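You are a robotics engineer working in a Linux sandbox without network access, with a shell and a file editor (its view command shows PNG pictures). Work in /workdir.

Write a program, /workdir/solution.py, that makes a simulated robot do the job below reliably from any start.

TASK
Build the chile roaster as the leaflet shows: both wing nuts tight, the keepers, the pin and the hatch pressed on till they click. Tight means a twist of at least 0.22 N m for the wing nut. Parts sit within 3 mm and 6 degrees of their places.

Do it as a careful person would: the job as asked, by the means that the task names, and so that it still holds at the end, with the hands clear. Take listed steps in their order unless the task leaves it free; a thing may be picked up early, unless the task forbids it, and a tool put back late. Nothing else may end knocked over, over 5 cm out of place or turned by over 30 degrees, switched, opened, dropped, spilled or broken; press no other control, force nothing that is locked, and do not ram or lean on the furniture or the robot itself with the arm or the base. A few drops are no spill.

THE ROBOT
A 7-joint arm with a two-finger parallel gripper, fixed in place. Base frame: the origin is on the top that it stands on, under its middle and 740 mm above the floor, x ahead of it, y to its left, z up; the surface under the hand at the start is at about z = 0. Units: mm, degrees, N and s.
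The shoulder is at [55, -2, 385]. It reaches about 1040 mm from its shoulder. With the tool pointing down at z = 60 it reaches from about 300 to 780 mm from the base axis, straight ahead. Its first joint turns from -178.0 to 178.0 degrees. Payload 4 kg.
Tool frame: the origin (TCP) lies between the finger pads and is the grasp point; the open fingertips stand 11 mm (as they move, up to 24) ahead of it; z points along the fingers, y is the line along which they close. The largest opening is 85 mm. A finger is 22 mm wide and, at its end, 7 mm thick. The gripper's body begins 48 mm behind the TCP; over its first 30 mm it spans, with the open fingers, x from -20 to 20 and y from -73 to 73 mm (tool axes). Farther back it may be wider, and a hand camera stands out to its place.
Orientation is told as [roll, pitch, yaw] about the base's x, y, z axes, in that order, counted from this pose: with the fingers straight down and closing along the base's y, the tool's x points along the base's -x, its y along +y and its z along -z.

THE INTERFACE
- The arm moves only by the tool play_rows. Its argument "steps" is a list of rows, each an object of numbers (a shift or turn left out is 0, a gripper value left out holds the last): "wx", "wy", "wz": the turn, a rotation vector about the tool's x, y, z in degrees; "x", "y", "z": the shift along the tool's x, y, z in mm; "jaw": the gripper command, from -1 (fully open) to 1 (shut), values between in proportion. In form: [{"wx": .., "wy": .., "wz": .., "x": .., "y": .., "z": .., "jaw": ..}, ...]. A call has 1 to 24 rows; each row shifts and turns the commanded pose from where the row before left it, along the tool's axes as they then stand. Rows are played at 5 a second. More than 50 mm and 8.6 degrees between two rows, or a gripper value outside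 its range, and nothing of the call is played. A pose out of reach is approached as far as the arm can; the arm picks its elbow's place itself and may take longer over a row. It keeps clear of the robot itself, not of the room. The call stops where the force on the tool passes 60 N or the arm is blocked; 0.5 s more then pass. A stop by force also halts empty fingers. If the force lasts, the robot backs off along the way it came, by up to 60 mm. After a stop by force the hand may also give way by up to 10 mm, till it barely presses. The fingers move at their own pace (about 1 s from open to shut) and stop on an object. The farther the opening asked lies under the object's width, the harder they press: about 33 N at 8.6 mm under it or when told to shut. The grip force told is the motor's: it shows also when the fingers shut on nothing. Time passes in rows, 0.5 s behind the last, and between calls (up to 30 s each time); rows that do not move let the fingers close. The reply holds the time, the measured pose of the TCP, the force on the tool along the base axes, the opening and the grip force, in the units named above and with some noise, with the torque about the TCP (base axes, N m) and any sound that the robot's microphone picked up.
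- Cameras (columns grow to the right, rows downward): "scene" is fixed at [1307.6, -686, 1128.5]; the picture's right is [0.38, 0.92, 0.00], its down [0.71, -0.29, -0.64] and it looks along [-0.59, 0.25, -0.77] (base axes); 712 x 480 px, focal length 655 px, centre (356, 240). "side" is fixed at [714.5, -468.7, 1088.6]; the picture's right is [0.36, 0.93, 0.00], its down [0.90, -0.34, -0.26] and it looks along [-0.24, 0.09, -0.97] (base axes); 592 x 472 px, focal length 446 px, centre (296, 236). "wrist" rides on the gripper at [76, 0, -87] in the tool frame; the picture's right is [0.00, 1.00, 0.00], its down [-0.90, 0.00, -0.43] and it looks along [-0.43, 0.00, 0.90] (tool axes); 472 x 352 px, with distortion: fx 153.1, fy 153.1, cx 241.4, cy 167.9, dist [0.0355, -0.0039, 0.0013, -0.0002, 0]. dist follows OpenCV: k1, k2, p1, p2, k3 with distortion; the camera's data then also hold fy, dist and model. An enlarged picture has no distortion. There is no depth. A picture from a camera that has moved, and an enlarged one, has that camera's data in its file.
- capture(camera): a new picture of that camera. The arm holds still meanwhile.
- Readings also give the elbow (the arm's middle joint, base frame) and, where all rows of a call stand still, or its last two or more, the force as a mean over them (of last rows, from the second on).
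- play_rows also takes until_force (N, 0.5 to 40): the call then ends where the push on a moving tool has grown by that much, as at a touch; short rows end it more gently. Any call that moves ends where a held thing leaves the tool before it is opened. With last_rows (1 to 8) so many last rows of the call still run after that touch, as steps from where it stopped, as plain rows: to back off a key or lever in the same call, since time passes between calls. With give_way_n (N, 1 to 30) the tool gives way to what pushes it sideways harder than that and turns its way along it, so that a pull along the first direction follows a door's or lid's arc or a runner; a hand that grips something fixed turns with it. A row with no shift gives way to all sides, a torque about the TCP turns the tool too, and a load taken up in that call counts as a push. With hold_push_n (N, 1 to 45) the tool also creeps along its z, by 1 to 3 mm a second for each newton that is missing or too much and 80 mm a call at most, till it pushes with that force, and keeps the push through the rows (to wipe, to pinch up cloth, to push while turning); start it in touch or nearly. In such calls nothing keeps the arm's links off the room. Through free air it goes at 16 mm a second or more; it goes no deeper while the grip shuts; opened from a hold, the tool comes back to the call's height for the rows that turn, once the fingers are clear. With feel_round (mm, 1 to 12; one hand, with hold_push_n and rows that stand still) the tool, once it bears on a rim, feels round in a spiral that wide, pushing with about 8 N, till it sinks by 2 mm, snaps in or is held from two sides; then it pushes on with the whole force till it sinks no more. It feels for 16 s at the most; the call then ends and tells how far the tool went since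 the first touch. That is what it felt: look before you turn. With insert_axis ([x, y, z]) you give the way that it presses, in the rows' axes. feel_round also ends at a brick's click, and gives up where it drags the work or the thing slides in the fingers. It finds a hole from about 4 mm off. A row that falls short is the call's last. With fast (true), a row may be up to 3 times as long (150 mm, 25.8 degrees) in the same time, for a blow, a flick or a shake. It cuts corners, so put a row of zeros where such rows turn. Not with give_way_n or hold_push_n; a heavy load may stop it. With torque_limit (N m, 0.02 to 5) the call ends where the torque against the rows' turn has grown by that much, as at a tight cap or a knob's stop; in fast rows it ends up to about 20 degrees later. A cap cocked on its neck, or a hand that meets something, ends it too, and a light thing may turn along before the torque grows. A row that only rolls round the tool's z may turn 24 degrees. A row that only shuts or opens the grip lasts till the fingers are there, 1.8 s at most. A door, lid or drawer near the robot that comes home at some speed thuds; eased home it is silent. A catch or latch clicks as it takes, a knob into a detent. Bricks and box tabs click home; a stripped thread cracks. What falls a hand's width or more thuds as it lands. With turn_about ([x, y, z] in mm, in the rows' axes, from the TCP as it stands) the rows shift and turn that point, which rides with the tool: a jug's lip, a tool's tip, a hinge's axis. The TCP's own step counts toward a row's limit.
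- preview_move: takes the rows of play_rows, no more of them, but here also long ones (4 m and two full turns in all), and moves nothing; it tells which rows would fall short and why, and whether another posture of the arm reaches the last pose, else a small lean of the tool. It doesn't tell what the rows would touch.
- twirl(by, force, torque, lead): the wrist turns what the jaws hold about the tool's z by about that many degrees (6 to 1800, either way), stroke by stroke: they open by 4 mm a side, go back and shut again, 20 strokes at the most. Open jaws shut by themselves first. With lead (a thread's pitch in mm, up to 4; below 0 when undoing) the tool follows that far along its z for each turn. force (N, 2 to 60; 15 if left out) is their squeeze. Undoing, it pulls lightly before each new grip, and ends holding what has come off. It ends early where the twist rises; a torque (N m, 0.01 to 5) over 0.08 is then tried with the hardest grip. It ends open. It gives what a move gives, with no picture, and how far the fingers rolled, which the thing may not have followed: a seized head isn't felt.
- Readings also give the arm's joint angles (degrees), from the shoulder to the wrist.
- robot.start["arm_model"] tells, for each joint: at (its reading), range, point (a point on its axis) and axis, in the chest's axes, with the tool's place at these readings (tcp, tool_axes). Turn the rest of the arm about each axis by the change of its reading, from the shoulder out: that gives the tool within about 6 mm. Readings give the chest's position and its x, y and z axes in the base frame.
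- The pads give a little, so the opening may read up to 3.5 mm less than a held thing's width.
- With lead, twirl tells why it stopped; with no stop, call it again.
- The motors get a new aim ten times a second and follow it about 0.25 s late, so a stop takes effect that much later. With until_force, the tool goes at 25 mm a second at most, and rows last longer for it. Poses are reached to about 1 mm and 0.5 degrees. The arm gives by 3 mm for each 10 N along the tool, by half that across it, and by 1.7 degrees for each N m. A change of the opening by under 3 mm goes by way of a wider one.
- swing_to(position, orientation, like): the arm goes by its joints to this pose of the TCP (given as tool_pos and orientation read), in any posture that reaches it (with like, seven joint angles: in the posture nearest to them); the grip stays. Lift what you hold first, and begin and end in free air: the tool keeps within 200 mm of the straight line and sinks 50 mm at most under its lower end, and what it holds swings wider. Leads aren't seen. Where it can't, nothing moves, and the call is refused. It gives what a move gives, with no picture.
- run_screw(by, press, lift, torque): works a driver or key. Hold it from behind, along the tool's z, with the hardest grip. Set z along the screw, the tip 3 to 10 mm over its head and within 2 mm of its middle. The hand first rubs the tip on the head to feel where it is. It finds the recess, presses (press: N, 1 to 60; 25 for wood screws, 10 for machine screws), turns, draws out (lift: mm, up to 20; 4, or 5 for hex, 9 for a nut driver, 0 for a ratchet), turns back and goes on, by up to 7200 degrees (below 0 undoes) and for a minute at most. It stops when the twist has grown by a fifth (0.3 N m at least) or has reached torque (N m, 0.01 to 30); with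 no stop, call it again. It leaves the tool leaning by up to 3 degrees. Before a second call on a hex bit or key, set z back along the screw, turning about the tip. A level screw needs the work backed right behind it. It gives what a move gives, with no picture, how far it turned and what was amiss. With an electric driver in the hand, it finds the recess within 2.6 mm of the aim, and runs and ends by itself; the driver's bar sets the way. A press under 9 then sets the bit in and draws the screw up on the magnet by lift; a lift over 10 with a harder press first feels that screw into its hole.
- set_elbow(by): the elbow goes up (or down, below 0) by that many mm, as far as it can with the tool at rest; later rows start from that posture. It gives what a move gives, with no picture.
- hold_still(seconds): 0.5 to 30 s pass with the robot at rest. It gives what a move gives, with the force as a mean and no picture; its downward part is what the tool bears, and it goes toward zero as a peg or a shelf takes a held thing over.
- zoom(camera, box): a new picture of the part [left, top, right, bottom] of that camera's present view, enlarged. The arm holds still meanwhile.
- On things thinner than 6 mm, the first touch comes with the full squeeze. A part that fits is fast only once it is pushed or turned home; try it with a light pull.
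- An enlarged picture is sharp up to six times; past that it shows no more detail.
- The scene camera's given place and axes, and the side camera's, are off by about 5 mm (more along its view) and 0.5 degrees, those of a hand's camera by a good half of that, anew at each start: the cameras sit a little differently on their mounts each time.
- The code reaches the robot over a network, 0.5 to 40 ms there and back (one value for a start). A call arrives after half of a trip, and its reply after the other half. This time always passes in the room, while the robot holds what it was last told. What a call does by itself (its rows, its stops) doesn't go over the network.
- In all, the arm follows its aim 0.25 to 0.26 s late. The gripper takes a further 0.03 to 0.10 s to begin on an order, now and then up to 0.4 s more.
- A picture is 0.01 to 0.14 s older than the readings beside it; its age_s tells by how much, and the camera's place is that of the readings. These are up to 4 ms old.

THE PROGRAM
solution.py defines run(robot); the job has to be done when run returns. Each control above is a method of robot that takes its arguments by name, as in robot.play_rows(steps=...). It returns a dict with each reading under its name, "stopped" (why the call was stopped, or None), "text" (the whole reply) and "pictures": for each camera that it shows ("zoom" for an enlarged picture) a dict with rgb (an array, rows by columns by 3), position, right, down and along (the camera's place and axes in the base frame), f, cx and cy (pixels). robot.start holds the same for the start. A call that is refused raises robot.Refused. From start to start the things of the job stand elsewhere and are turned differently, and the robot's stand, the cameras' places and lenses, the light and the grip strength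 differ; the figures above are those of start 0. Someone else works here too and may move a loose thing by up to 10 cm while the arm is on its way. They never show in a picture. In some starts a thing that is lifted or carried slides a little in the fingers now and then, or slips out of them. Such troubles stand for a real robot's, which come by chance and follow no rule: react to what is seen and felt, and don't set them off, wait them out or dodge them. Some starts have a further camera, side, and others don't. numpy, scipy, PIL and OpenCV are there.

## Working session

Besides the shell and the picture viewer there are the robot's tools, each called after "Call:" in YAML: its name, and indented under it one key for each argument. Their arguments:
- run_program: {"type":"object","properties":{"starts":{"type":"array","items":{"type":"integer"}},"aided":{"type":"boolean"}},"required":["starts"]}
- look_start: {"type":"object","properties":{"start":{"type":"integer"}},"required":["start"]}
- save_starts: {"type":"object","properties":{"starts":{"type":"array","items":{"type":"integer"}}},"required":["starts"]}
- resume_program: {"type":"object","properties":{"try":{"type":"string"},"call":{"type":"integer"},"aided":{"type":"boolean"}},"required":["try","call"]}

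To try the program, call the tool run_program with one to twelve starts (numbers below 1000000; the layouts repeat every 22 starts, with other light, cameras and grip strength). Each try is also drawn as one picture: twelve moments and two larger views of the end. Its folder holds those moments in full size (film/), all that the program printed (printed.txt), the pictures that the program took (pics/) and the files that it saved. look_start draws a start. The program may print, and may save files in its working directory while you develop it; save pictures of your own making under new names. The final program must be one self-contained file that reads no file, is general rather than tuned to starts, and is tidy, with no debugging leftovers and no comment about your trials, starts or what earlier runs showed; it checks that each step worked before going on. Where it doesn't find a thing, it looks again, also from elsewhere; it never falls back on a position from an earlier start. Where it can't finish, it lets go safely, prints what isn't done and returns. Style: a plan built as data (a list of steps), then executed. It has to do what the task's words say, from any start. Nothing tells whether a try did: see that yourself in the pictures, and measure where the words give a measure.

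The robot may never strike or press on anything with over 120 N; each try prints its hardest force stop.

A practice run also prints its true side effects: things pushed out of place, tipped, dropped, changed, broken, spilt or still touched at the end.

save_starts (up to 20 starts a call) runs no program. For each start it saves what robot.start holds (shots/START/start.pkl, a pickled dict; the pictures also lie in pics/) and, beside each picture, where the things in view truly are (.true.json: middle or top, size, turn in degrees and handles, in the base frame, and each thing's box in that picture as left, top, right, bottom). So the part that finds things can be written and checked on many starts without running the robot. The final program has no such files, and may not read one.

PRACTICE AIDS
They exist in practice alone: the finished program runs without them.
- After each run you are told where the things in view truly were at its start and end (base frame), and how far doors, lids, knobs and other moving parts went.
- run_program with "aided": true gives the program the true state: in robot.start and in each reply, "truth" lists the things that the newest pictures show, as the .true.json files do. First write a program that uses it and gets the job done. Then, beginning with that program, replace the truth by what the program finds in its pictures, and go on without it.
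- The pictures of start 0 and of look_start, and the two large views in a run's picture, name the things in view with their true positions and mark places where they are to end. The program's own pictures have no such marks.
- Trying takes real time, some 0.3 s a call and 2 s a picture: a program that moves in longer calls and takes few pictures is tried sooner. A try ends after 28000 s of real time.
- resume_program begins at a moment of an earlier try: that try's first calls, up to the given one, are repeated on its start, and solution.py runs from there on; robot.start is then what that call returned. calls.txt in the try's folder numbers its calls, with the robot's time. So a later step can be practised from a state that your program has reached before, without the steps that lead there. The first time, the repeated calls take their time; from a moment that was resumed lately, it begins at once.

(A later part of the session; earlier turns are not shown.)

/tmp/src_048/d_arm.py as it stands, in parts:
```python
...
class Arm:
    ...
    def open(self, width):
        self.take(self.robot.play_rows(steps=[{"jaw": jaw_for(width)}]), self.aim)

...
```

```bash
cd /workdir; ls runs/048_start205; head -c 1500 runs/048_start205/calls.txt; echo; cat src/i_nut.py
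```

```text
calls.txt
film
film.png
pics
printed.txt
solution.py
1 1.6 s play_rows
2 1.6 s zoom
3 1.6 s zoom
4 1.6 s zoom
5 1.7 s zoom
6 1.7 s zoom
7 1.7 s zoom
8 1.8 s zoom
9 1.8 s zoom
10 1.8 s zoom
11 2.0 s zoom
12 2.1 s zoom
13 2.1 s zoom
14 2.1 s zoom
15 2.2 s zoom
16 2.2 s zoom
17 2.2 s zoom
18 2.2 s zoom
19 2.3 s zoom
20 6.0 s swing_to
21 7.1 s play_rows
22 7.1 s zoom
23 10.9 s play_rows
24 10.9 s zoom
25 14.7 s play_rows
26 14.7 s zoom
27 17.8 s swing_to
28 20.6 s swing_to
29 21.7 s play_rows
30 21.8 s zoom
31 21.8 s zoom
32 21.8 s zoom
33 21.8 s zoom
34 24.7 s swing_to
35 25.8 s play_rows
36 25.9 s zoom
37 25.9 s zoom
38 25.9 s zoom
39 25.9 s zoom
40 29.7 s swing_to
41 30.8 s play_rows
42 30.8 s zoom
43 30.9 s zoom
44 30.9 s zoom
45 30.9 s zoom
46 50.6 s swing_to
47 51.8 s play_rows
48 51.8 s zoom
49 51.8 s zoom
50 51.9 s zoom
51 55.5 s swing_to
52 56.7 s play_rows
53 56.7 s zoom
54 56.7 s zoom
55 56.8 s zoom
56 58.8 s play_rows
57 69.4 s swing_to
58 70.6 s play_rows
59 70.6 s zoom
60 71.3 s play_rows
61 74.5 s play_rows
62 75.8 s play_rows
63 77.4 s play_rows
64 79.2 s play_rows
65 81.7 s swing_to
66 83.2 s play_rows
67 83.2 s zoom
68 83.2 s zoom
69 83.3 s zoom
70 84.3 s play_rows
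71 85.2 s play_rows
72 86.2 s play_rows
73 89.0 s play_rows
74 89.9 s play_rows
75 91.0 s play_rows
76 92.9 s play_rows
77 94.1 s play_rows
78 94.1 s zoom
79 94.2 s zoom
80 94.2 s zoom
81 95.0 s play_rows
82 98.4 s play_rows
83 98.4 s zoom
84 99.2 s play_rows
85 102.3 s play_rows
86 103.6 s play_rows
87 105.2 s play_rows
88 106.9 s play_rows
89 112.0 s 


# ----------------------------------------------------------------------------
# Wing nuts. The upright leaves no room to twirl the hand, so the nut goes down
# by short strokes, each with the hold that suits the way its wings stand.
# ----------------------------------------------------------------------------

PITCH, THREAD = 1.0, 6.0
SEAT = shift(0, 0, FOOT_TOP - PLATE_TOP)     # of a nut on its upright
SNUG, FELT, FIRM, TIGHT = 0.13, 0.17, 0.27, 0.35     # N m
STIFFENING = 0.007           # a snug nut gains at least so many N m for each degree
HUB_LAG = 23.0               # the wings trail a hold on the hub by this angle
LIFT = 21.0


@dataclass(eq=False)
class Hold:
    """pose: the tool in the nut's frame. gain: how far the nut turns beyond the hand. bears: the twist that it can give."""
    pose: np.ndarray
    opening: float
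    cost: float
    gain: float
    bears: float
    press: float = 0.0

    def at(self, angle):
        """The tool over the seat. The weak hold on one wing leans out as it nears the upright."""
        lean = 0 if self.bears > SNUG else np.clip(abs(angle) - 52, 0, 42)
        return turn(Z, angle) @ turn_about((14, 0, 17.5), Y, lean) @ self.pose


def make_holds():
    """Holds on one wing, pressing on both wings, on hub and wing, and across the wings so that shutting turns the nut."""
    holds = []
    for side in (0, 180):
        def tips(lag, out, up, lean, width):
            return turn(Z, -lag) @ shift(out, 0, up) @ turn(Y, lean) @ turn(Z, side) @ DOWN @ shift(0, 0, -tip_reach(width))

        holds.append(Hold(tips(0, 19.8, 11, 0, 3), 13, 0, 0, SNUG))
        holds.append(Hold(tips(0, 10, 12.9, 0, 3), 13, 8, -16, TIGHT, press=10))
        for lean, out, up in ((0, 8, 3), (8, 8, 3.7), (15, 8, 4.8), (22, 7, 6), (30, 5, 7.4)):
            holds.append(Hold(tips(15, out, up, lean, 14), 24, lean / 3, -10, TIGHT if lean > 10 else FIRM))
        for lean, (lag, opening) in itertools.product((0, 8, 15, 22), ((86, 43), (77, 43), (66, 42), (54, 39), (40, 33))):
            gain = (lag - HUB_LAG) * np.clip((82 - lag) / 20, 0, 1)
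            holds.append(Hold(tips(lag, 0, 4.5 + lean / 10, lean, 14), opening, lean / 2 + max(0, lag - 66), gain, FIRM))
    return holds


HOLDS = make_holds()


class NutJob:
    """Runs down and tightens one nut.

    failures counts each hold's strokes that failed or left it short of tight; drags those, by their start, that moved the base.
    barred holds the strokes that the arm has found no way to.
    """

    def __init__(self, fitter, nut):
        self.cell, self.arm, self.eyes, self.nut = fitter.cell, fitter.arm, fitter.eyes, nut
        self.roll_at, self.failures, self.drags = functools.cache(self.roll_at), collections.Counter(), collections.Counter()
        self.tightness, self.turned, self.barred = 0.0, 0.0, set()

    @property
    def seat(self):
        return self.nut.host.pose @ SEAT

    @property
    def level(self):
        """The seat, raised to where the nut now is."""
        return self.seat @ shift(0, 0, self.height(self.nut.pose))

    def height(self, pose):
        return np.clip((inverse(self.seat) @ pose)[2, 3], 0, THREAD + 1)

    def angle(self, pose):
        """How far this pose is turned about the stud."""
        pose = inverse(self.seat) @ pose
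        return np.degrees(np.arctan2(-pose[0, 1], pose[1, 1]))

    def look(self):
        """Finds the build and the way the wings stand; returns whether the nut was seen."""
        eyes, nut, bodies = self.eyes, self.nut, []
        views = [eyes.zoom("wrist", apply(self.seat, box((-30, 22), (-36, 36), (0, 25))), 0)]
        eyes.refit_build(views)
        for extra in range(0, 180, 15):
            bodies.append(Body(nut.shape, nut.pose @ turn(Z, extra), (0.1, 0.1, 10, 0.25, 0.25, 1)))
            fit(bodies[-1:], views, self.cell.scenery(nut), reach=3)
            if bodies[-1].support > 0.85:
                break
        body = max(bodies, key=lambda body: body.support)
        trace("nut", [body], views, [nut.pose])
        if body.support > 0.6:
            nut.pose = self.seat @ shift(0, 0, self.height(blend(nut.pose, body.pose, 0.25))) @ turn(Z, self.angle(body.pose))
        return body.support > 0.6

    def find_nut(self):
        self.eyes.come_to_see(self.nut)
        if not self.look() and not any(self.eyes.go_and_see(self.nut, distance) and self.look() for distance in (190, 260)):
            if self.turned < 360:
                self.cell.things.remove(self.nut)
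            raise Setback("the nut isn't seen on its stud")

    def roll_at(self, hold, angle):
        """The hand's roll with this hold on the nut at this angle; None if there is no room."""
        tool = self.seat @ hold.at(angle)
        opened = hand_at(hold.opening)
        if self.cell.can_reach(tool) and self.cell.can_reach(shift(0, 0, LIFT + THREAD) @ tool):
            if self.cell.room([(opened, tool), (opened, shift(0, 0, LIFT) @ tool)], 1.5, [self.nut]) >= 1.5:
                return roll(posture(tool))
        return None

    def best_stroke(self, snug):
        """The hold that turns the nut farthest, or a snug one hardest, with the angles where its stroke starts and ends."""
        options = []
        for hold, start in itertools.product(HOLDS, wrap(self.angle(self.nut.pose) + np.array([0, 180]))):
            end = first = 4 * int(np.ceil(start / 4 - 0.35))
            unfit = (hold.bears == SNUG if snug else hold.press) or (hold, round(start / 20)) in self.barred
            if unfit or self.roll_at(hold, first) is None:
                continue
            while self.roll_at(hold, end - 4) is not None and abs(self.roll_at(hold, end - 4) - self.roll_at(hold, end)) < 60:
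                end -= 4
            if start - end > 5 and self.cell.can_reach(shift(0, 0, LIFT) @ self.level @ hold.at(start)):
                worth = start - end + hold.gain
                if snug:
                    worth = min(start - end + min(0, hold.gain), 35) + 18 * (hold.bears == TIGHT)
                else:
                    worth *= 0.7 ** self.drags[hold, round(start / 45)] ** 2
                detour = abs(self.roll_at(hold, first) - roll(self.arm.joints)) / (40 if snug else 12)
                options.append((worth - hold.cost - detour - 12 * self.failures[hold], hold, start, end))
        if not options:
            raise Setback("there is no room to turn the nut")
        return max(options, key=lambda option: option[0])[1:]

    def twist(self):
        return (self.arm.torque + cross(self.arm.pose[:3, 3] - self.seat[:3, 3], self.arm.force) / 1000)[2]

    def wrench(self, hold, path, angle, end):
        """Turns a snug nut on in small steps while the hold lasts; returns the angle reached and the most twist held."""
        arm, twists = self.arm, []
        while (hold.press or arm.width > 11) and angle - 3 >= end and sum(twists[-3:]) < 3 * TIGHT:
            angle -= 3
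            arm.follow([path(angle)], rest=2)
            twists.append(self.twist())
            note("  ", angle, twists[-1], arm.width, arm.force)
        for _ in range(4):
            arm.follow([arm.aim])
            twists.append(self.twist())
        note("  rest", twists[-4:])
        return angle, np.convolve(twists, np.full(4, 0.25), "valid").max()

    def stroke(self, hold, start, end):
        """Turns the nut until it is tight or the stroke ends; returns the twist that it took, if it is snug."""
        arm, nut, level = self.arm, self.nut, self.level

        def path(angle, up=-hold.press):
            return shift(0, 0, up) @ level @ hold.at(angle)

        def arc(first, last, stride, *up):
            return thinned([path(angle, *up) for angle in np.linspace(first, last, 90)], stride)

        if abs(arm.width - hold.opening) > 3:
            arm.open(hold.opening)
        self.cell.travel(path(start, LIFT), rest=1)
        angle, twist = start, 0.0
        if arm.line(path(start, 0), 5, until_force=6):
            widths = [*np.arange(hold.opening - 5, 6, -5), 0, 0]
            shutting = [path(start - 0.2 * i, 0) for i in range(1, len(widths) + 1)]
            pressing = [path(start - 0.2 * len(widths), -depth) for depth in np.arange(2, hold.press + 1, 2)]
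            turning = arc(start - 0.2 * len(widths), end, 4.2 if self.drags[hold, round(start / 45)] else 8.2)
            arm.follow(shutting + pressing + turning, widths=widths, torque_limit=SNUG)
            angle = start - 120 + wrap(self.angle(arm.pose) - self.angle(path(start)) + 120)
            note("stroke", HOLDS.index(hold), start, end, "to", angle, "w", arm.width, arm.force, "q3", arm.joints[2], arm.stopped and arm.stopped[:50])
            if "torque" in (arm.stopped or ""):
                angle, twist = self.wrench(hold, path, angle, end) if hold.bears > SNUG else (angle, SNUG)
                note("twist", twist)
            turned = start - angle + hold.gain * np.clip((36 - arm.width) / 21, 0, 1) ** 0.5
            nut.pose = level @ shift(0, 0, -turned / 360 * PITCH) @ turn(Z, start - turned)
            self.turned += turned
            if hold.press:
                arm.line(path(angle + 6, 0), 3)
            arm.open(min(hold.opening, arm.width + 10))
        else:
            note("landed", arm.force)
        square = start - ((self.angle(path(start)) + 90) % 180 - 90)
        back = np.clip(square if hold.bears > SNUG else 0, angle, start)
        arm.follow([path(angle, LIFT / 2), path(angle, LIFT), path(angle, LIFT), *arc(angle, back, 16, LIFT)], fast=True)
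        return twist

    def is_tight(self, twist, turned):
        """Judges by the twist that a stroke met, or by an earlier one and how far the nut has turned since."""
        if twist < FELT and turned > 8:
            self.tightness = 0.0
        elif self.tightness > FELT:
            self.tightness += STIFFENING * min(turned, 12)
        self.tightness = max(self.tightness, twist)
        note("tightness", self.tightness, twist, turned) if twist else 0
        return self.tightness >= max(FIRM, 0.32 - 0.01 * self.failures.total())

    def run(self):
        twist = 0.0
        self.roll_at.cache_clear()
        self.barred.clear()
        self.find_nut()
        for _ in range(80):
            seat, (hold, start, end) = self.seat, self.best_stroke(twist > 0.6 * SNUG or self.tightness > FELT)
            try:
                twist = self.stroke(hold, start, end)
            except NoWay:
                self.barred.add((hold, round(start / 20)))
                continue
            except Setback:
                self.failures[hold] += 2
                raise
            self.find_nut()
            note("nut at", self.angle(self.nut.pose), self.height(self.nut.pose), "total", self.turned, "drag", apart(seat, self.seat)[0])
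            if self.is_tight(twist, (start - self.angle(self.nut.pose) + 30) % 180 - 30):
                return
            self.failures[hold] += twist > FELT
            self.drags[hold, round(start / 45)] += apart(seat, self.seat)[0] > 1.7
        raise Setback("the nut doesn't get tight")
```

View /workdir/runs/048_start205/film.png

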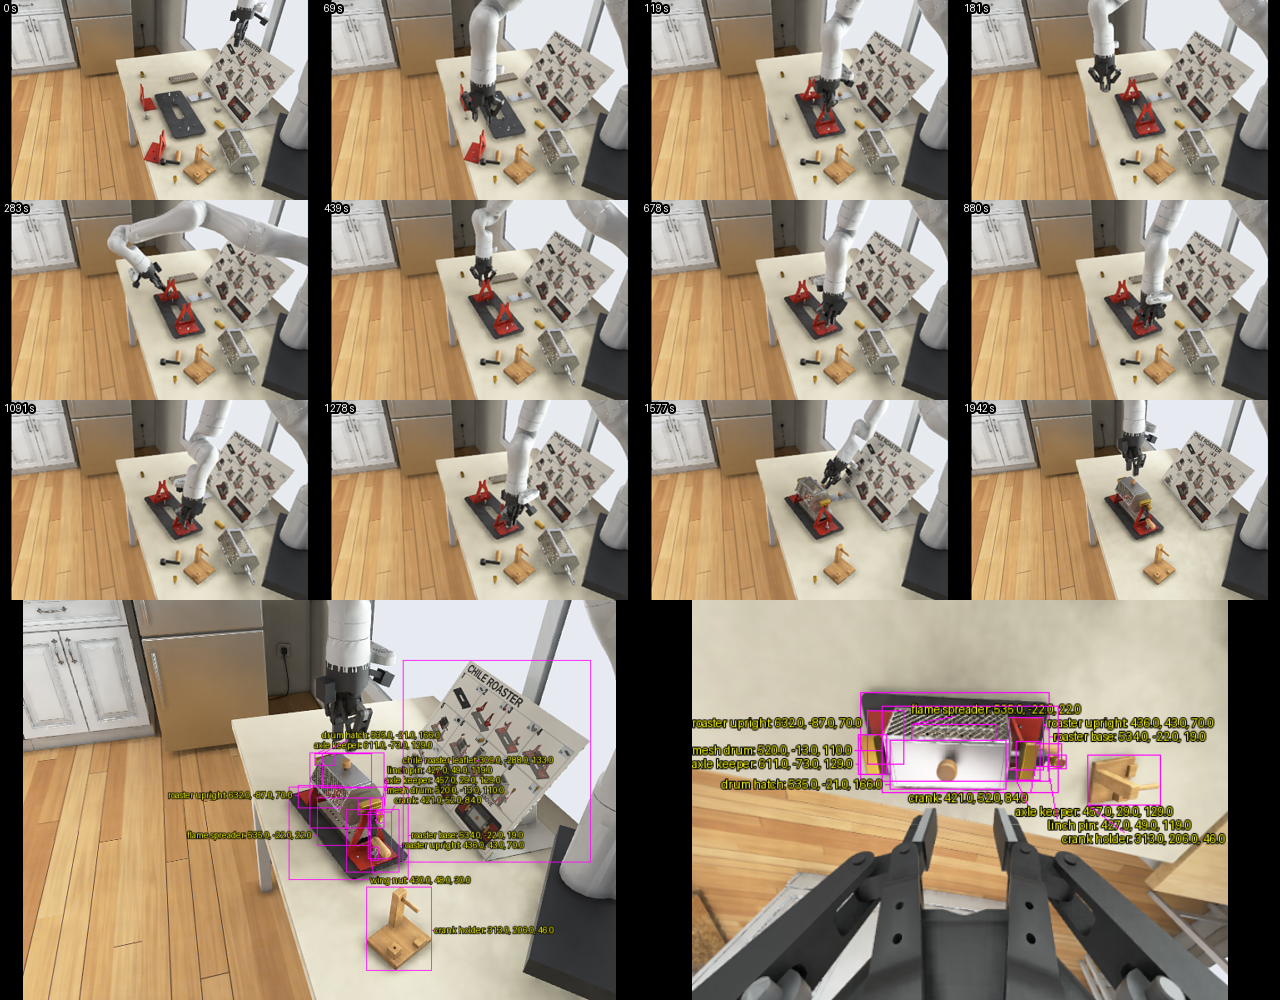

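```bash
cd /workdir; for d in runs/04[3-7]_start*; do [ -f $d/log.txt ] || continue; echo -n "$(basename $d): "; awk '/nut at/{a=$4; t=$7} /tightness/{printf "[a=%.0f T=%.2f tw=%.2f] ", a, $3, $4} /(right wing nut|flame spreader)/{printf "| "}' $d/log.txt | cut -c1-330; echo; done; grep -m3 -n "nut at" runs/047_start179/log.txt
```

```text
043_start132: [a=30 T=0.13 tw=0.13] [a=86 T=0.13 tw=0.13] [a=88 T=0.13 tw=0.13] [a=86 T=0.13 tw=0.13] [a=85 T=0.13 tw=0.13] [a=67 T=0.13 tw=0.13] [a=88 T=0.13 tw=0.13] [a=85 T=0.13 tw=0.13] [a=-110 T=0.04 tw=0.04] [a=56 T=0.13 tw=0.13] [a=-30 T=0.31 tw=0.31] [a=-34 T=0.45 tw=0.45] | | [a=158 T=0.25 tw=0.25] [a=-30 T=0.37 tw=0.37] | 

043_start133: [a=-6 T=0.10 tw=0.10] [a=-27 T=0.28 tw=0.28] [a=-38 T=0.45 tw=0.45] | | [a=-20 T=0.29 tw=0.29] [a=-29 T=0.35 tw=0.35] | | | 

043_start134: [a=-22 T=0.26 tw=0.26] [a=-35 T=0.37 tw=0.37] | | [a=88 T=0.13 tw=0.13] [a=83 T=0.13 tw=0.13] [a=82 T=0.13 tw=0.13] [a=-18 T=0.19 tw=0.19] [a=-23 T=0.34 tw=0.34] | 

043_start136: [a=-27 T=0.33 tw=0.33] | | [a=52 T=0.13 tw=0.13] [a=-20 T=0.20 tw=0.20] [a=-26 T=0.43 tw=0.43] | 

043_start142: [a=-57 T=0.13 tw=0.13] [a=-92 T=0.13 tw=0.13] [a=-5 T=0.13 tw=0.13] [a=-12 T=0.13 tw=0.05] [a=-14 T=0.13 tw=0.13] [a=-33 T=0.36 tw=0.36] | | | | [a=76 T=0.13 tw=0.13] [a=86 T=0.13 tw=0.13] [a=87 T=0.13 tw=0.13] [a=88 T=0.13 tw=0.13] [a=87 T=0.13 tw=0.13] [a=82 T=0.13 tw=0.13] [a=75 T=0.13 tw=0.13] [a=87 T=0.13 tw=0.13] [a=-72 T=

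043_start146: [a=160 T=0.24 tw=0.24] [a=-34 T=0.42 tw=0.42] | | [a=89 T=0.13 tw=0.13] [a=87 T=0.13 tw=0.13] [a=87 T=0.13 tw=0.13] [a=84 T=0.13 tw=0.13] [a=-111 T=0.00 tw=0.00] [a=-28 T=0.34 tw=0.34] | | | | | | | | | 

043_start147: [a=-5 T=0.13 tw=0.13] [a=-21 T=0.29 tw=0.29] [a=-30 T=0.35 tw=0.32] | | [a=-29 T=0.31 tw=0.31] [a=-29 T=0.31 tw=0.26] | 

043_start149: [a=-5 T=0.13 tw=0.13] [a=-28 T=0.38 tw=0.38] | | [a=-3 T=0.13 tw=0.13] [a=-30 T=0.36 tw=0.36] | 

044_start135: [a=-6 T=0.11 tw=0.11] [a=-29 T=0.31 tw=0.31] [a=-36 T=0.39 tw=0.39] | | | | | | | | | | | | | | | | 

044_start137: [a=-20 T=0.27 tw=0.27] [a=-27 T=0.33 tw=0.33] | | [a=63 T=0.13 tw=0.13] [a=-75 T=0.13 tw=0.13] [a=-25 T=0.34 tw=0.34] | 

044_start139: [a=88 T=0.13 tw=0.13] [a=87 T=0.13 tw=0.13] [a=-88 T=0.13 tw=0.13] [a=87 T=0.13 tw=0.13] [a=88 T=0.13 tw=0.13] [a=82 T=0.13 tw=0.13] [a=-87 T=0.13 tw=0.13] [a=86 T=0.13 tw=0.13] [a=-34 T=0.40 tw=0.40] | | | | [a=-3 T=0.13 tw=0.13] [a=-31 T=0.38 tw=0.38] | 

044_start141: [a=-80 T=0.13 tw=0.13] [a=-91 T=0.13 tw=0.13] [a=-69 T=0.13 tw=0.13] [a=-15 T=0.13 tw=0.13] [a=-29 T=0.30 tw=0.30] [a=-34 T=0.37 tw=0.37] | | [a=-27 T=0.31 tw=0.31] [a=-28 T=0.34 tw=0.34] | 

044_start143: [a=-17 T=0.05 tw=0.05] [a=-30 T=0.33 tw=0.33] | | | | | | | | | | | | | | | | [a=80 T=0.13 tw=0.13] [a=52 T=0.13 tw=0.13] [a=-18 T=0.19 tw=0.19] [a=-29 T=0.33 tw=0.33] | 

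044_start145: [a=87 T=0.13 tw=0.13] [a=63 T=0.13 tw=0.13] [a=88 T=0.13 tw=0.13] [a=88 T=0.13 tw=0.13] [a=82 T=0.13 tw=0.13] [a=84 T=0.13 tw=0.13] [a=-7 T=0.12 tw=0.12] [a=166 T=0.20 tw=0.20] [a=-33 T=0.42 tw=0.42] | | [a=-27 T=0.30 tw=0.30] [a=-32 T=0.33 tw=0.33] | | | 

044_start148: [a=-7 T=0.13 tw=0.13] [a=-13 T=0.14 tw=0.14] [a=-15 T=0.15 tw=0.15] [a=-16 T=0.17 tw=0.17] [a=-18 T=0.18 tw=0.18] [a=-18 T=0.18 tw=0.17] [a=-20 T=0.19 tw=0.16] [a=-25 T=0.26 tw=0.26] [a=-25 T=0.27 tw=0.27] [a=-24 T=0.26 tw=0.13] [a=-24 T=0.27 tw=0.16] [a=-25 T=0.27 tw=0.13] [a=-25 T=0.27 tw=0.16] [a=-26 T=0.28 tw=0.18] [a=-27 T=

044_start168: [a=159 T=0.34 tw=0.34] | | | | [a=-26 T=0.29 tw=0.29] [a=-28 T=0.32 tw=0.32] | | | | | 

045_start137: 
045_start139: 
045_start141: 
045_start143: 
045_start147: 
045_start168: 
046_start150: [a=-81 T=0.13 tw=0.13] [a=-90 T=0.13 tw=0.13] [a=-15 T=0.17 tw=0.17] [a=-18 T=0.21 tw=0.21] [a=-19 T=0.22 tw=0.20] [a=-21 T=0.23 tw=0.22] [a=-26 T=0.28 tw=0.28] [a=-28 T=0.29 tw=0.18] | | [a=-22 T=0.27 tw=0.27] [a=-31 T=0.36 tw=0.36] | | | 

046_start151: [a=-72 T=0.13 tw=0.13] [a=-21 T=0.28 tw=0.28] [a=-30 T=0.36 tw=0.36] | | | | [a=-20 T=0.26 tw=0.26] [a=157 T=0.28 tw=0.26] [a=-29 T=0.39 tw=0.39] | | | | | 

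046_start154: [a=65 T=0.13 tw=0.13] [a=54 T=0.13 tw=0.13] [a=63 T=0.13 tw=0.13] [a=56 T=0.13 tw=0.13] [a=-20 T=0.28 tw=0.28] [a=-29 T=0.39 tw=0.39] | | [a=153 T=0.31 tw=0.31] [a=-28 T=0.32 tw=0.30] | 

046_start155: [a=-65 T=0.13 tw=0.13] [a=-20 T=0.34 tw=0.34] | | [a=-18 T=0.21 tw=0.21] [a=-23 T=0.30 tw=0.30] [a=-25 T=0.31 tw=0.26] | | | 

046_start156: [a=-32 T=0.13 tw=0.13] [a=-31 T=0.36 tw=0.36] | | [a=159 T=0.32 tw=0.32] [a=-26 T=0.36 tw=0.36] | 

046_start161: [a=85 T=0.13 tw=0.13] [a=88 T=0.13 tw=0.13] [a=87 T=0.13 tw=0.13] [a=66 T=0.13 tw=0.13] [a=69 T=0.13 tw=0.13] [a=75 T=0.13 tw=0.13] [a=87 T=0.13 tw=0.13] [a=77 T=0.13 tw=0.13] [a=-8 T=0.10 tw=0.10] [a=-37 T=0.41 tw=0.41] | | [a=-7 T=0.07 tw=0.07] [a=-11 T=0.13 tw=0.13] [a=164 T=0.15 tw=0.15] [a=-27 T=0.33 tw=0.33] | 

046_start165: [a=-68 T=0.13 tw=0.13] [a=-31 T=0.31 tw=0.31] [a=-30 T=0.30 tw=0.25] [a=-36 T=0.39 tw=0.39] | | [a=77 T=0.13 tw=0.13] [a=93 T=0.13 tw=0.13] [a=91 T=0.13 tw=0.13] [a=91 T=0.13 tw=0.13] [a=91 T=0.13 tw=0.13] [a=92 T=0.13 tw=0.13] [a=84 T=0.13 tw=0.13] [a=92 T=0.13 tw=0.13] [a=93 T=0.13 tw=0.13] [a=-18 T=0.13 tw=0.13] [a=-32 T=0.39

046_start171: [a=-91 T=0.13 tw=0.13] [a=-91 T=0.13 tw=0.13] [a=-5 T=0.10 tw=0.10] [a=-16 T=0.15 tw=0.15] [a=-26 T=0.30 tw=0.30] [a=-28 T=0.31 tw=0.28] | | [a=-20 T=0.35 tw=0.35] | | | 

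047_start179: [a=-18 T=0.17 tw=0.17] [a=-29 T=0.34 tw=0.34] | | [a=-12 T=0.13 tw=0.13] [a=-14 T=0.18 tw=0.18] [a=-28 T=0.38 tw=0.38] | 

047_start180: [a=-16 T=0.19 tw=0.19] [a=-28 T=0.34 tw=0.34] | | [a=-17 T=0.25 tw=0.25] [a=152 T=0.33 tw=0.31] | 

047_start182: [a=-5 T=0.13 tw=0.13] [a=-10 T=0.16 tw=0.16] [a=-14 T=0.18 tw=0.18] [a=-16 T=0.20 tw=0.17] [a=-23 T=0.28 tw=0.28] [a=-26 T=0.30 tw=0.28] [a=-36 T=0.37 tw=0.32] | | [a=-24 T=0.35 tw=0.35] | 

047_start184: [a=-83 T=0.13 tw=0.13] [a=-67 T=0.13 tw=0.13] [a=5 T=0.13 tw=0.13] [a=-28 T=0.34 tw=0.34] | | [a=86 T=0.13 tw=0.13] [a=-14 T=0.13 tw=0.13] [a=-28 T=0.36 tw=0.36] | | | 

047_start185: [a=-90 T=0.13 tw=0.13] [a=-88 T=0.13 tw=0.13] [a=-73 T=0.13 tw=0.13] [a=-90 T=0.13 tw=0.13] [a=-6 T=0.12 tw=0.12] [a=-28 T=0.34 tw=0.34] | | [a=-15 T=0.13 tw=0.13] [a=-27 T=0.36 tw=0.36] | 

047_start186: [a=78 T=0.13 tw=0.13] [a=-6 T=0.08 tw=0.08] [a=-30 T=0.34 tw=0.34] | | | | | | | | [a=-6 T=0.14 tw=0.14] [a=-31 T=0.35 tw=0.35] | 

047_start188: [a=6 T=0.13 tw=0.13] [a=-22 T=0.35 tw=0.35] | | | | [a=86 T=0.13 tw=0.13] [a=65 T=0.13 tw=0.13] [a=-90 T=0.13 tw=0.13] [a=-32 T=0.40 tw=0.40] | 

047_start189: [a=89 T=0.13 tw=0.13] [a=88 T=0.13 tw=0.13] [a=88 T=0.13 tw=0.13] [a=87 T=0.13 tw=0.13] [a=87 T=0.13 tw=0.13] [a=74 T=0.13 tw=0.13] [a=89 T=0.13 tw=0.13] [a=-84 T=0.13 tw=0.13] [a=88 T=0.13 tw=0.13] [a=76 T=0.13 tw=0.13] [a=163 T=0.12 tw=0.12] [a=-31 T=0.35 tw=0.35] | | [a=2 T=0.13 tw=0.13] [a=-30 T=0.30 tw=0.30] [a=-35 T=0.41 t

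047_start191: [a=-82 T=0.13 tw=0.13] [a=-4 T=0.09 tw=0.09] [a=-25 T=0.31 tw=0.31] [a=-30 T=0.34 tw=0.30] | | [a=-47 T=0.13 tw=0.13] [a=0 T=0.03 tw=0.03] [a=-26 T=0.29 tw=0.29] [a=-37 T=0.38 tw=0.38] | 

78:183 nut at -90.64 5.55 total 101.72 drag 0.4
82:197 nut at -23.47 5.13 total 210.02 drag 0.51
86:209 nut at -93.21 4.8 total 278.55 drag 1.12
```

```bash
cd /workdir; python - <<'E'
for s in (205,211):
    L=[l.split() for l in open(f'runs/048_start{s}/calls.txt')]
    # runs of play_rows between zooms
    run=[];out=[]
    for n,t,_,k in [l[:4] for l in L]:
        if k=='play_rows': run.append((int(n),float(t)))
        else:
            if len(run)>=9: out.append((run[0],run[-1],len(run)))
            run=[]
    print(s,out)
E
ls runs/048_start205/pics | wc -l; ls runs/048_start205/pics | sed -n '1,6p'
```

```text
205 [((375, 600.6), (397, 628.3), 23), ((448, 710.6), (457, 722.5), 10), ((516, 834.8), (524, 845.8), 9), ((550, 896.0), (558, 906.8), 9), ((584, 957.1), (593, 986.4), 10), ((600, 998.2), (609, 1009.5), 10), ((635, 1061.4), (643, 1073.8), 9), ((673, 1133.2), (682, 1162.3), 10), ((747, 1285.6), (761, 1302.7), 15), ((921, 1521.5), (929, 1535.0), 9), ((955, 1574.1), (963, 1591.3), 9), ((974, 1609.8), (982, 1627.7), 9), ((1040, 1694.3), (1052, 1711.9), 13), ((1071, 1724.6), (1079, 1737.4), 9), ((1139, 1778.1), (1147, 1793.0), 9), ((1204, 1862.6), (1212, 1874.7), 9), ((1262, 1922.0), (1270, 1934.5), 9)]
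211 [((362, 574.2), (380, 594.6), 19), ((395, 618.1), (405, 630.2), 11), ((638, 1018.6), (651, 1034.2), 14), ((653, 1036.3), (667, 1052.7), 15), ((674, 1061.8), (686, 1075.1), 13), ((783, 1221.3), (791, 1236.0), 9), ((798, 1239.4), (806, 1254.2), 9), ((829, 1286.2), (843, 1306.4), 15), ((881, 1360.6), (889, 1372.3), 9), ((932, 1416.2), (940, 1429.8), 9), ((947, 1437.5), (955, 1453.1), 9), ((964, 1461.7), (972, 1476.4), 9), ((980, 1484.6), (988, 1498.9), 9), ((997, 1507.3), (1005, 1521.3), 9), ((1012, 1529.4), (1020, 1542.8), 9), ((1029, 1551.2), (1037, 1564.8), 9)]
698
000_scene.json
000_scene.png
000_side.json
000_side.png
000_wrist.json
000_wrist.png
```

```bash
cd /workdir; sed -n '355,412p' runs/048_start205/calls.txt | tr '\n' ';'; echo; ls runs/048_start205/pics | grep png | sed -n '95,135p' | tr '\n' ' '; cat dev/mont.py; cat src/d_arm.py
```

```text
355 561.2 s play_rows;356 568.0 s swing_to;357 569.2 s play_rows;358 570.7 s play_rows;359 574.8 s play_rows;360 575.8 s play_rows;361 577.5 s play_rows;362 578.6 s play_rows;363 578.7 s zoom;364 579.6 s play_rows;365 580.9 s play_rows;366 583.1 s swing_to;367 584.2 s play_rows;368 585.7 s play_rows;369 591.9 s play_rows;370 594.0 s play_rows;371 595.7 s play_rows;372 598.0 s play_rows;373 599.4 s play_rows;374 599.4 s zoom;375 600.6 s play_rows;376 602.9 s play_rows;377 604.5 s play_rows;378 607.8 s play_rows;379 608.9 s play_rows;380 610.1 s play_rows;381 611.2 s play_rows;382 612.3 s play_rows;383 613.4 s play_rows;384 614.6 s play_rows;385 615.7 s play_rows;386 616.8 s play_rows;387 618.0 s play_rows;388 619.1 s play_rows;389 620.2 s play_rows;390 621.4 s play_rows;391 622.1 s play_rows;392 622.8 s play_rows;393 623.5 s play_rows;394 624.3 s play_rows;395 625.2 s play_rows;396 627.1 s play_rows;397 628.3 s play_rows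;398 628.3 s zoom;399 629.3 s play_rows;400 630.7 s play_rows;401 631.9 s play_rows;402 636.7 s swing_to;403 638.4 s play_rows;404 638.4 s zoom;405 639.2 s play_rows;406 642.3 s play_rows;407 643.6 s play_rows;408 645.1 s play_rows;409 646.7 s play_rows;410 650.9 s swing_to;411 652.2 s play_rows;412 652.2 s zoom;
1125_zoom.png 1127_zoom.png 1128_zoom.png 1129_zoom.png 1131_zoom.png 1132_zoom.png 1133_zoom.png 1143_zoom.png 1144_zoom.png 1145_zoom.png 1147_zoom.png 1148_zoom.png 1149_zoom.png 1151_zoom.png 1152_zoom.png 1153_zoom.png 1157_zoom.png 1167_zoom.png 1168_zoom.png 1169_zoom.png 1170_zoom.png 1171_zoom.png 1172_zoom.png 1173_zoom.png 1174_zoom.png 1175_zoom.png 1176_zoom.png 1177_zoom.png 1178_zoom.png 1179_zoom.png 1180_zoom.png 1181_zoom.png 1182_zoom.png 1183_zoom.png 1184_zoom.png 1185_zoom.png 1186_zoom.png 1187_zoom.png 1188_zoom.png 118_zoom.png 1190_zoom.png import sys
from PIL import Image, ImageDraw
def mont(files,out,cols=2,size=None,label=True):
    ims=[Image.open(f).convert('RGB') if isinstance(f,str) else Image.fromarray(f) for f in files]
    w,h=size or ims[0].size
    rows=(len(ims)+cols-1)//cols
    M=Image.new('RGB',(w*cols,h*rows))
    for i,im in enumerate(ims):
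        s=min(w/im.size[0],h/im.size[1])
        im=im.resize((int(im.size[0]*s),int(im.size[1]*s)),Image.LANCZOS) if s!=1 else im
        if label:
            ImageDraw.Draw(im).text((3,3),files[i].replace('runs/','').replace('/pics','')[-34:] if isinstance(files[i],str) else str(i),fill=(255,0,255))
        M.paste(im,((i%cols)*w,(i//cols)*h))
    M.save(out)
if __name__=='__main__':
    out,cols,w,h=sys.argv[1:5]
    mont(sys.argv[5:],out,int(cols),(int(w),int(h)))


# ----------------------------------------------------------------------------
# The arm: its postures, and the robot's controls told in poses.
# ----------------------------------------------------------------------------

SHOULDER = np.array([60.0, 0.0, 385.0])
UPPER_ARM, FOREARM, WRIST = 420.8, 314.4, 309.5
DOWN = np.diag([-1.0, 1.0, -1.0, 1.0])
LINKS = [Shape([("steel", lathe([(start, 52), (length + 40, 52)], 2, n=8))], step=20)
         for start, length in ((0, UPPER_ARM), (-40, FOREARM))]
MAST_AZIMUTH = 84    # the upper arm keeps to this side of the mast on the stand


class Setback(Exception):
    """Something didn't go as planned; the step may be tried again."""


class NoWay(Setback):
    """The arm has stopped in free air because it sees no way on."""


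def link_poses(q):
    """The poses of the upper arm, the forearm and the tool at these joint angles."""
    upper = shift(SHOULDER) @ turn(Z, q[0]) @ turn(Y, q[1])
    fore = upper @ shift(0, 0, UPPER_ARM) @ turn(Z, -q[2]) @ turn(Y, q[3])
    wrist = fore @ shift(0, 0, FOREARM) @ turn(Z, -q[4]) @ turn(Y, q[5])
    return upper, fore, wrist @ turn(Z, 180 - q[6]) @ shift(0, 0, WRIST)


def flipped(q):
    """The other posture of the wrist that gives the same pose."""
    return np.r_[q[:4], wrap(q[4] + 180), -q[5], wrap(q[6] + 180)]


def akin(q, like):
    """Of the two postures of the wrist, the one nearer to this."""
    return q if like is None else min(q, flipped(q), key=lambda option: norm(option - like))


def posture(tool):
    """Joint angles that reach this pose with the elbow as high as the mast allows, or None."""
    reach = apply(tool, (0, 0, -WRIST)) - SHOULDER
    span, line = norm(reach), unit(reach)
    if not 255 < span < 724 or norm(reach[:2]) < 200:
        return None
    along = (UPPER_ARM ** 2 - FOREARM ** 2 + span ** 2) / (2 * span)
    up = np.sqrt(UPPER_ARM ** 2 - along ** 2) * unit(Z - line * line[2])
    for swivel in range(0, 61, 6):
        elbow = along * line + apply(turn(line, swivel), up)
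        q1, q2 = np.degrees(np.arctan2(elbow[1], elbow[0])), angle_between(elbow, Z)
        if q1 < MAST_AZIMUTH:
            break
    else:
        return None
    upper = turn(Z, q1) @ turn(Y, q2)
    fore = (reach - elbow) @ upper[:3, :3]
    q3, q4 = np.degrees(np.arctan2(-fore[1], fore[0])), angle_between(fore, Z)
    M = inverse(upper @ turn(Z, -q3) @ turn(Y, q4)) @ tool
    q5, q6 = -np.degrees(np.arctan2(M[1, 2], M[0, 2])), angle_between(M[:3, 2], Z)
    q7 = -np.degrees(np.arctan2(-M[2, 1], M[2, 0]))
    q = np.array([q1, q2, q3, q4, q5, q6, q7])
    q = flipped(q) if abs(q5) > 110 else q
    return q if abs(q[2]) < 90 and abs(q[5]) < 112 and abs(q[6]) < 166 else None


def roll(q):
    """How far the hand is rolled from the forearm."""
    return q[6] + q[4] * np.cos(np.radians(q[5]))


def jaw_for(width):
    return float(np.clip(1 - width / 42.5, -1, 1))


class Arm:
    """pose is the measured pose of the tool and aim the commanded one; sounds lists the catches heard to take or give."""

    def __init__(self, robot):
        self.robot, self.sounds = robot, []
        self.take(robot.start)

    @property
    def is_empty(self):
        """Whether the fingers have shut on nothing."""
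        return self.width < 1.5

    def take(self, reply, aim=None):
        self.reply, self.stopped = reply, reply["stopped"]
        self.pose = shift(reply["tool_pos"])
        self.pose[:3, :3] = Rotation.from_euler("xyz", reply["orientation"], degrees=True).as_matrix() @ DOWN[:3, :3]
        self.aim = self.pose if aim is None or self.stopped else aim
        self.joints, self.width = np.array(reply["joint angles"]), reply["width"]
        self.force = np.array(reply.get("mean force", reply["ft_force"]), float)
        self.torque = np.array(reply["wrist_torque"])
        self.sounds += re.findall("snap|click|pop", " ".join(re.findall("(?m)^heard:.*", reply["text"])))
        for line in re.findall("(?m)^heard:.*", reply["text"]): note("HEARD", line)

    def follow(self, poses, rest=0, widths=(), **options):
        """Plays one row to each pose, the first ones with these openings; returns whether none was stopped."""
        poses, rows = [self.aim, *poses] + [poses[-1]] * rest, []
        for before, after in zip(poses, poses[1:]):
            step = inverse(before) @ after
            rows.append(dict(zip(("x", "y", "z", "wx", "wy", "wz"), np.r_[step[:3, 3], rotvec(step)].round(4).tolist())))
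        for row, width in zip(rows, widths):
            row["jaw"] = jaw_for(width)
        for first in range(0, len(rows), 24):
            self.take(self.robot.play_rows(steps=rows[first:first + 24], **options), poses[:first + 25][-1])
            if self.stopped:
                return False
        return True

    def line(self, goal, stride=35.0, rest=0, **options):
        distance, angle = apart(self.aim, goal)
        count = int(max(distance / stride, angle / 8.2)) + 1
        return self.follow([blend(self.aim, goal, (i + 1) / count) for i in range(count)], rest, **options)

    def move(self, goal, stride=35.0, rest=0, **options):
        """A straight move that is expected to meet nothing."""
        if not self.line(goal, stride, rest, **options):
            raise Setback(f"a move was stopped ({self.stopped})")

    def swing(self, goal, like):
        orientation = Rotation.from_matrix((goal @ DOWN)[:3, :3]).as_euler("xyz", degrees=True)
        try:
            self.take(self.robot.swing_to(position=goal[:3, 3].tolist(), orientation=orientation.tolist(),
                                          like=like.tolist()), goal)
        except self.robot.Refused:
            return False
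        if self.stopped:
            raise Setback(f"a swing was stopped ({self.stopped})")
        note("  swung off by", (self.joints - like).round()) if np.abs(self.joints - like).max() > 12 else 0
        return True

    def open(self, width):
        self.take(self.robot.play_rows(steps=[{"jaw": jaw_for(width)}]), self.aim)

    def shut(self):
        self.open(0)

    def press(self, way, force, rows=5, **options):
        """Pushes along way with this force."""
        axis = (way @ self.aim[:3, :3]).tolist()
        self.take(self.robot.play_rows(steps=[{"z": 0}] * rows, hold_push_n=force, insert_axis=axis, **options))

    def links(self):
        return list(zip(LINKS, link_poses(self.joints)))
```

```bash
cd /workdir; for r in 046_start155 046_start171 044_start168 047_start188; do echo == $r; grep -n "tightness 0.3[45]" runs/$r/log.txt | head -1 | cut -d: -f1 | while read n; do sed -n "$((n-19)),$((n))p" runs/$r/log.txt | cut -c1-170; done; done
```

```text
== 046_start155
550 nut at -24.86 0 total 1974.24 drag 0.84
554   way 55 2 2 [16 83 -47 20 43 97 -18] [28 65 -0 52 0 63 -40]
568 stroke 27 -24.86 -92 to -91.62 w 4.1 [-0.5 -1.6 0.3] q3 -13.6 None
573 fit65 build d [-0.01 0.81 0] r [0 -0 0.41] sup 0.85 372 
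573 fit66 nut d [0.06 0.04 -0.27] r [-0 0 1.12] sup 0.9 154 
573 nut at -90.5 0 total 2040.99 drag 1.69
582 stroke 47 89.5 12 to 33.43 w 14.2 [1.5 0.4 0.1] q3 -13.4 stopped in row 16: the torque grew by the amount a
583    30.43 0.14 14.7 [2.55 -0.64 0.22]
584    27.43 0.14 14.7 [3.42 -0.94 -0.04]
585    24.43 0.21 14.7 [2.88 -0.64 -0.09]
586    21.43 0.24 14.7 [3.65 -0.63 0.05]
587    18.43 0.24 14.7 [2.8 -0.98 0.27]
588    15.43 0.33 14.7 [1.7 -1.8 0.46]
589    12.43 0.33 15.3 [1.38 -2.47 -0.04]
592   rest (0.33 0.36 0.31 0.31)
592 twist 0.34
596 fit67 build d [0.52 -0.14 0] r [-0 -0 -0.11] sup 0.89 238 
596 fit68 nut d [0.02 0.09 -0.33] r [0 0 -1.5] sup 0.99 140 
596 nut at -20.07 0 total 2149.07 drag 0.69
596 tightness 0.34 0.34 109.57
== 046_start171
1197 stroke 0 -32.37 -92 to -92.09 w 4.1 [-2.5 1.2 -0.6] q3 45.9 None
1202 fit143 build d [-0.1 0.26 -0] r [-0 -0 0.05] sup 0.97 305 
1202 fit144 nut d [-0.06 -0.08 0.2] r [0 -0 0.39] sup 0.92 149 
1202 nut at -91.7 0.51 total 2053.5 drag 0.18
1205   way 55 2 2 [56 45 5 115 -11 21 -68] [47 43 0 140 8 -25 1]
1206   way 95 2 2 [57 39 7 114 -10 27 -68] [47 35 -0 140 12 -17 -3]
1218 stroke 26 88.3 -12 to 14.73 w 14.4 [0.3 -0.1 -1.1] q3 34.6 stopped in row 18: the torque grew by the amount a
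1220    11.73 0.02 13.9 [0.41 0.01 -0.47]
1221    8.73 0.28 14.4 [0.85 1.54 -3.76]
1222    5.73 0.27 15.1 [0.22 1.71 -3.81]
1223    2.73 0.32 15.1 [-1.29 1.35 -3.46]
1224    -0.27 0.32 15.1 [-3.03 1.8 -1]
1225    -3.27 0.35 15.7 [-2.52 1.6 -0.8]
1227    -6.27 0.4 16.1 [-2.27 1.2 -0.41]
1229   rest (0.31 0.34 0.32 0.28)
1229 twist 0.35
1234 fit145 build d [-0.22 1.1 -0] r [0 0 -0.29] sup 1 224 
1234 fit146 nut d [-0.02 -0.12 0.1] r [0 -0 2.45] sup 0.92 150 
1234 nut at -20.49 0.22 total 2164.74 drag 1.76
1234 tightness 0.35 0.35 108.79
== 044_start168
550 fit64 nut d [0.03 0.08 -0.09] r [-0.11 0.01 166.53] sup 0.99 157 
550 nut at 156.04 0 total 1892.79 drag 0.4
553   way 55 2 2 [26 80 -20 22 12 92 -32] [35 65 0 51 0 64 -58]
565 stroke 27 -23.96 -92 to -91.97 w 4 [0.6 1.1 0] q3 -26.1 None
570 fit65 build d [-0.14 0.27 0] r [0 -0 0.16] sup 0.83 367 
570 fit66 nut d [0.1 0.04 -0.45] r [-0 0 0.83] sup 0.94 154 
570 nut at -91.14 0 total 1960.8 drag 0.64
578 stroke 46 88.86 24 to 43.59 w 13.9 [0.9 0.1 0.3] q3 -13.4 stopped in row 16: the torque grew by the amount a
580    40.59 0.13 13.9 [3.86 -1.65 -1.1]
581    37.59 0.2 14.4 [3.98 -0.52 -1.52]
582    34.59 0.21 14.4 [3.46 -0.43 -2]
583    31.59 0.21 14.4 [3.07 -1.34 0.25]
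584    28.59 0.29 14.4 [4.23 -0.25 -0.25]
585    25.59 0.35 14.6 [3.15 -0.49 -0.11]
588   rest (0.33 0.36 0.33 0.27)
588 twist 0.34
592 fit67 build d [-0.34 -0.83 0] r [-0 -0 -0.23] sup 0.86 251 
592 fit68 nut d [0.06 0 -0.39] r [-0.12 0 168.03] sup 0.99 152 
592 nut at 159.22 0 total 2058.47 drag 1.37
592 tightness 0.34 0.34 109.64
== 047_start188
648 fit72 nut d [0.02 0.01 -0.15] r [0 -0 -0.29] sup 0.97 131 
648 nut at 5.81 0 total 2055.45 drag 0.4
648 tightness 0.13 0.13 43.26
654 stroke 31 5.81 -36 to 3.92 w 14.2 [0.4 0.4 -0.2] q3 2.8 stopped in row 7: the torque grew by the amount as
655    0.92 0.15 14.2 [2.14 1.89 0.07]
656    -2.08 0.22 14.2 [0.98 1.9 -0.1]
657    -5.08 0.08 14.2 [1.4 1 -0.24]
658    -8.08 0.14 14.2 [2.44 -0.11 0.17]
659    -11.08 0.2 14.2 [1.75 -1.77 0.11]
660    -14.08 0.22 14.3 [2.38 -0.79 0.04]
661    -17.08 0.34 14.3 [2.82 -1.35 -0.08]
662    -20.08 0.27 14.3 [2.62 -0.79 0.01]
663    -23.08 0.34 14.3 [2.14 -1.98 0.06]
664    -26.08 0.46 14.3 [1.02 -2.23 0.24]
667   rest (0.34 0.18 0.2 0.19)
667 twist 0.35
671 fit73 build d [-1.49 0.27 0] r [-0 -0 -0.04] sup 0.92 199 
671 fit74 nut d [0.01 -0.06 -0.17] r [0 0 -5.95] sup 1 157 
671 nut at -22.03 0 total 2077.35 drag 1.51
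671 tightness 0.35 0.35 27.85
```

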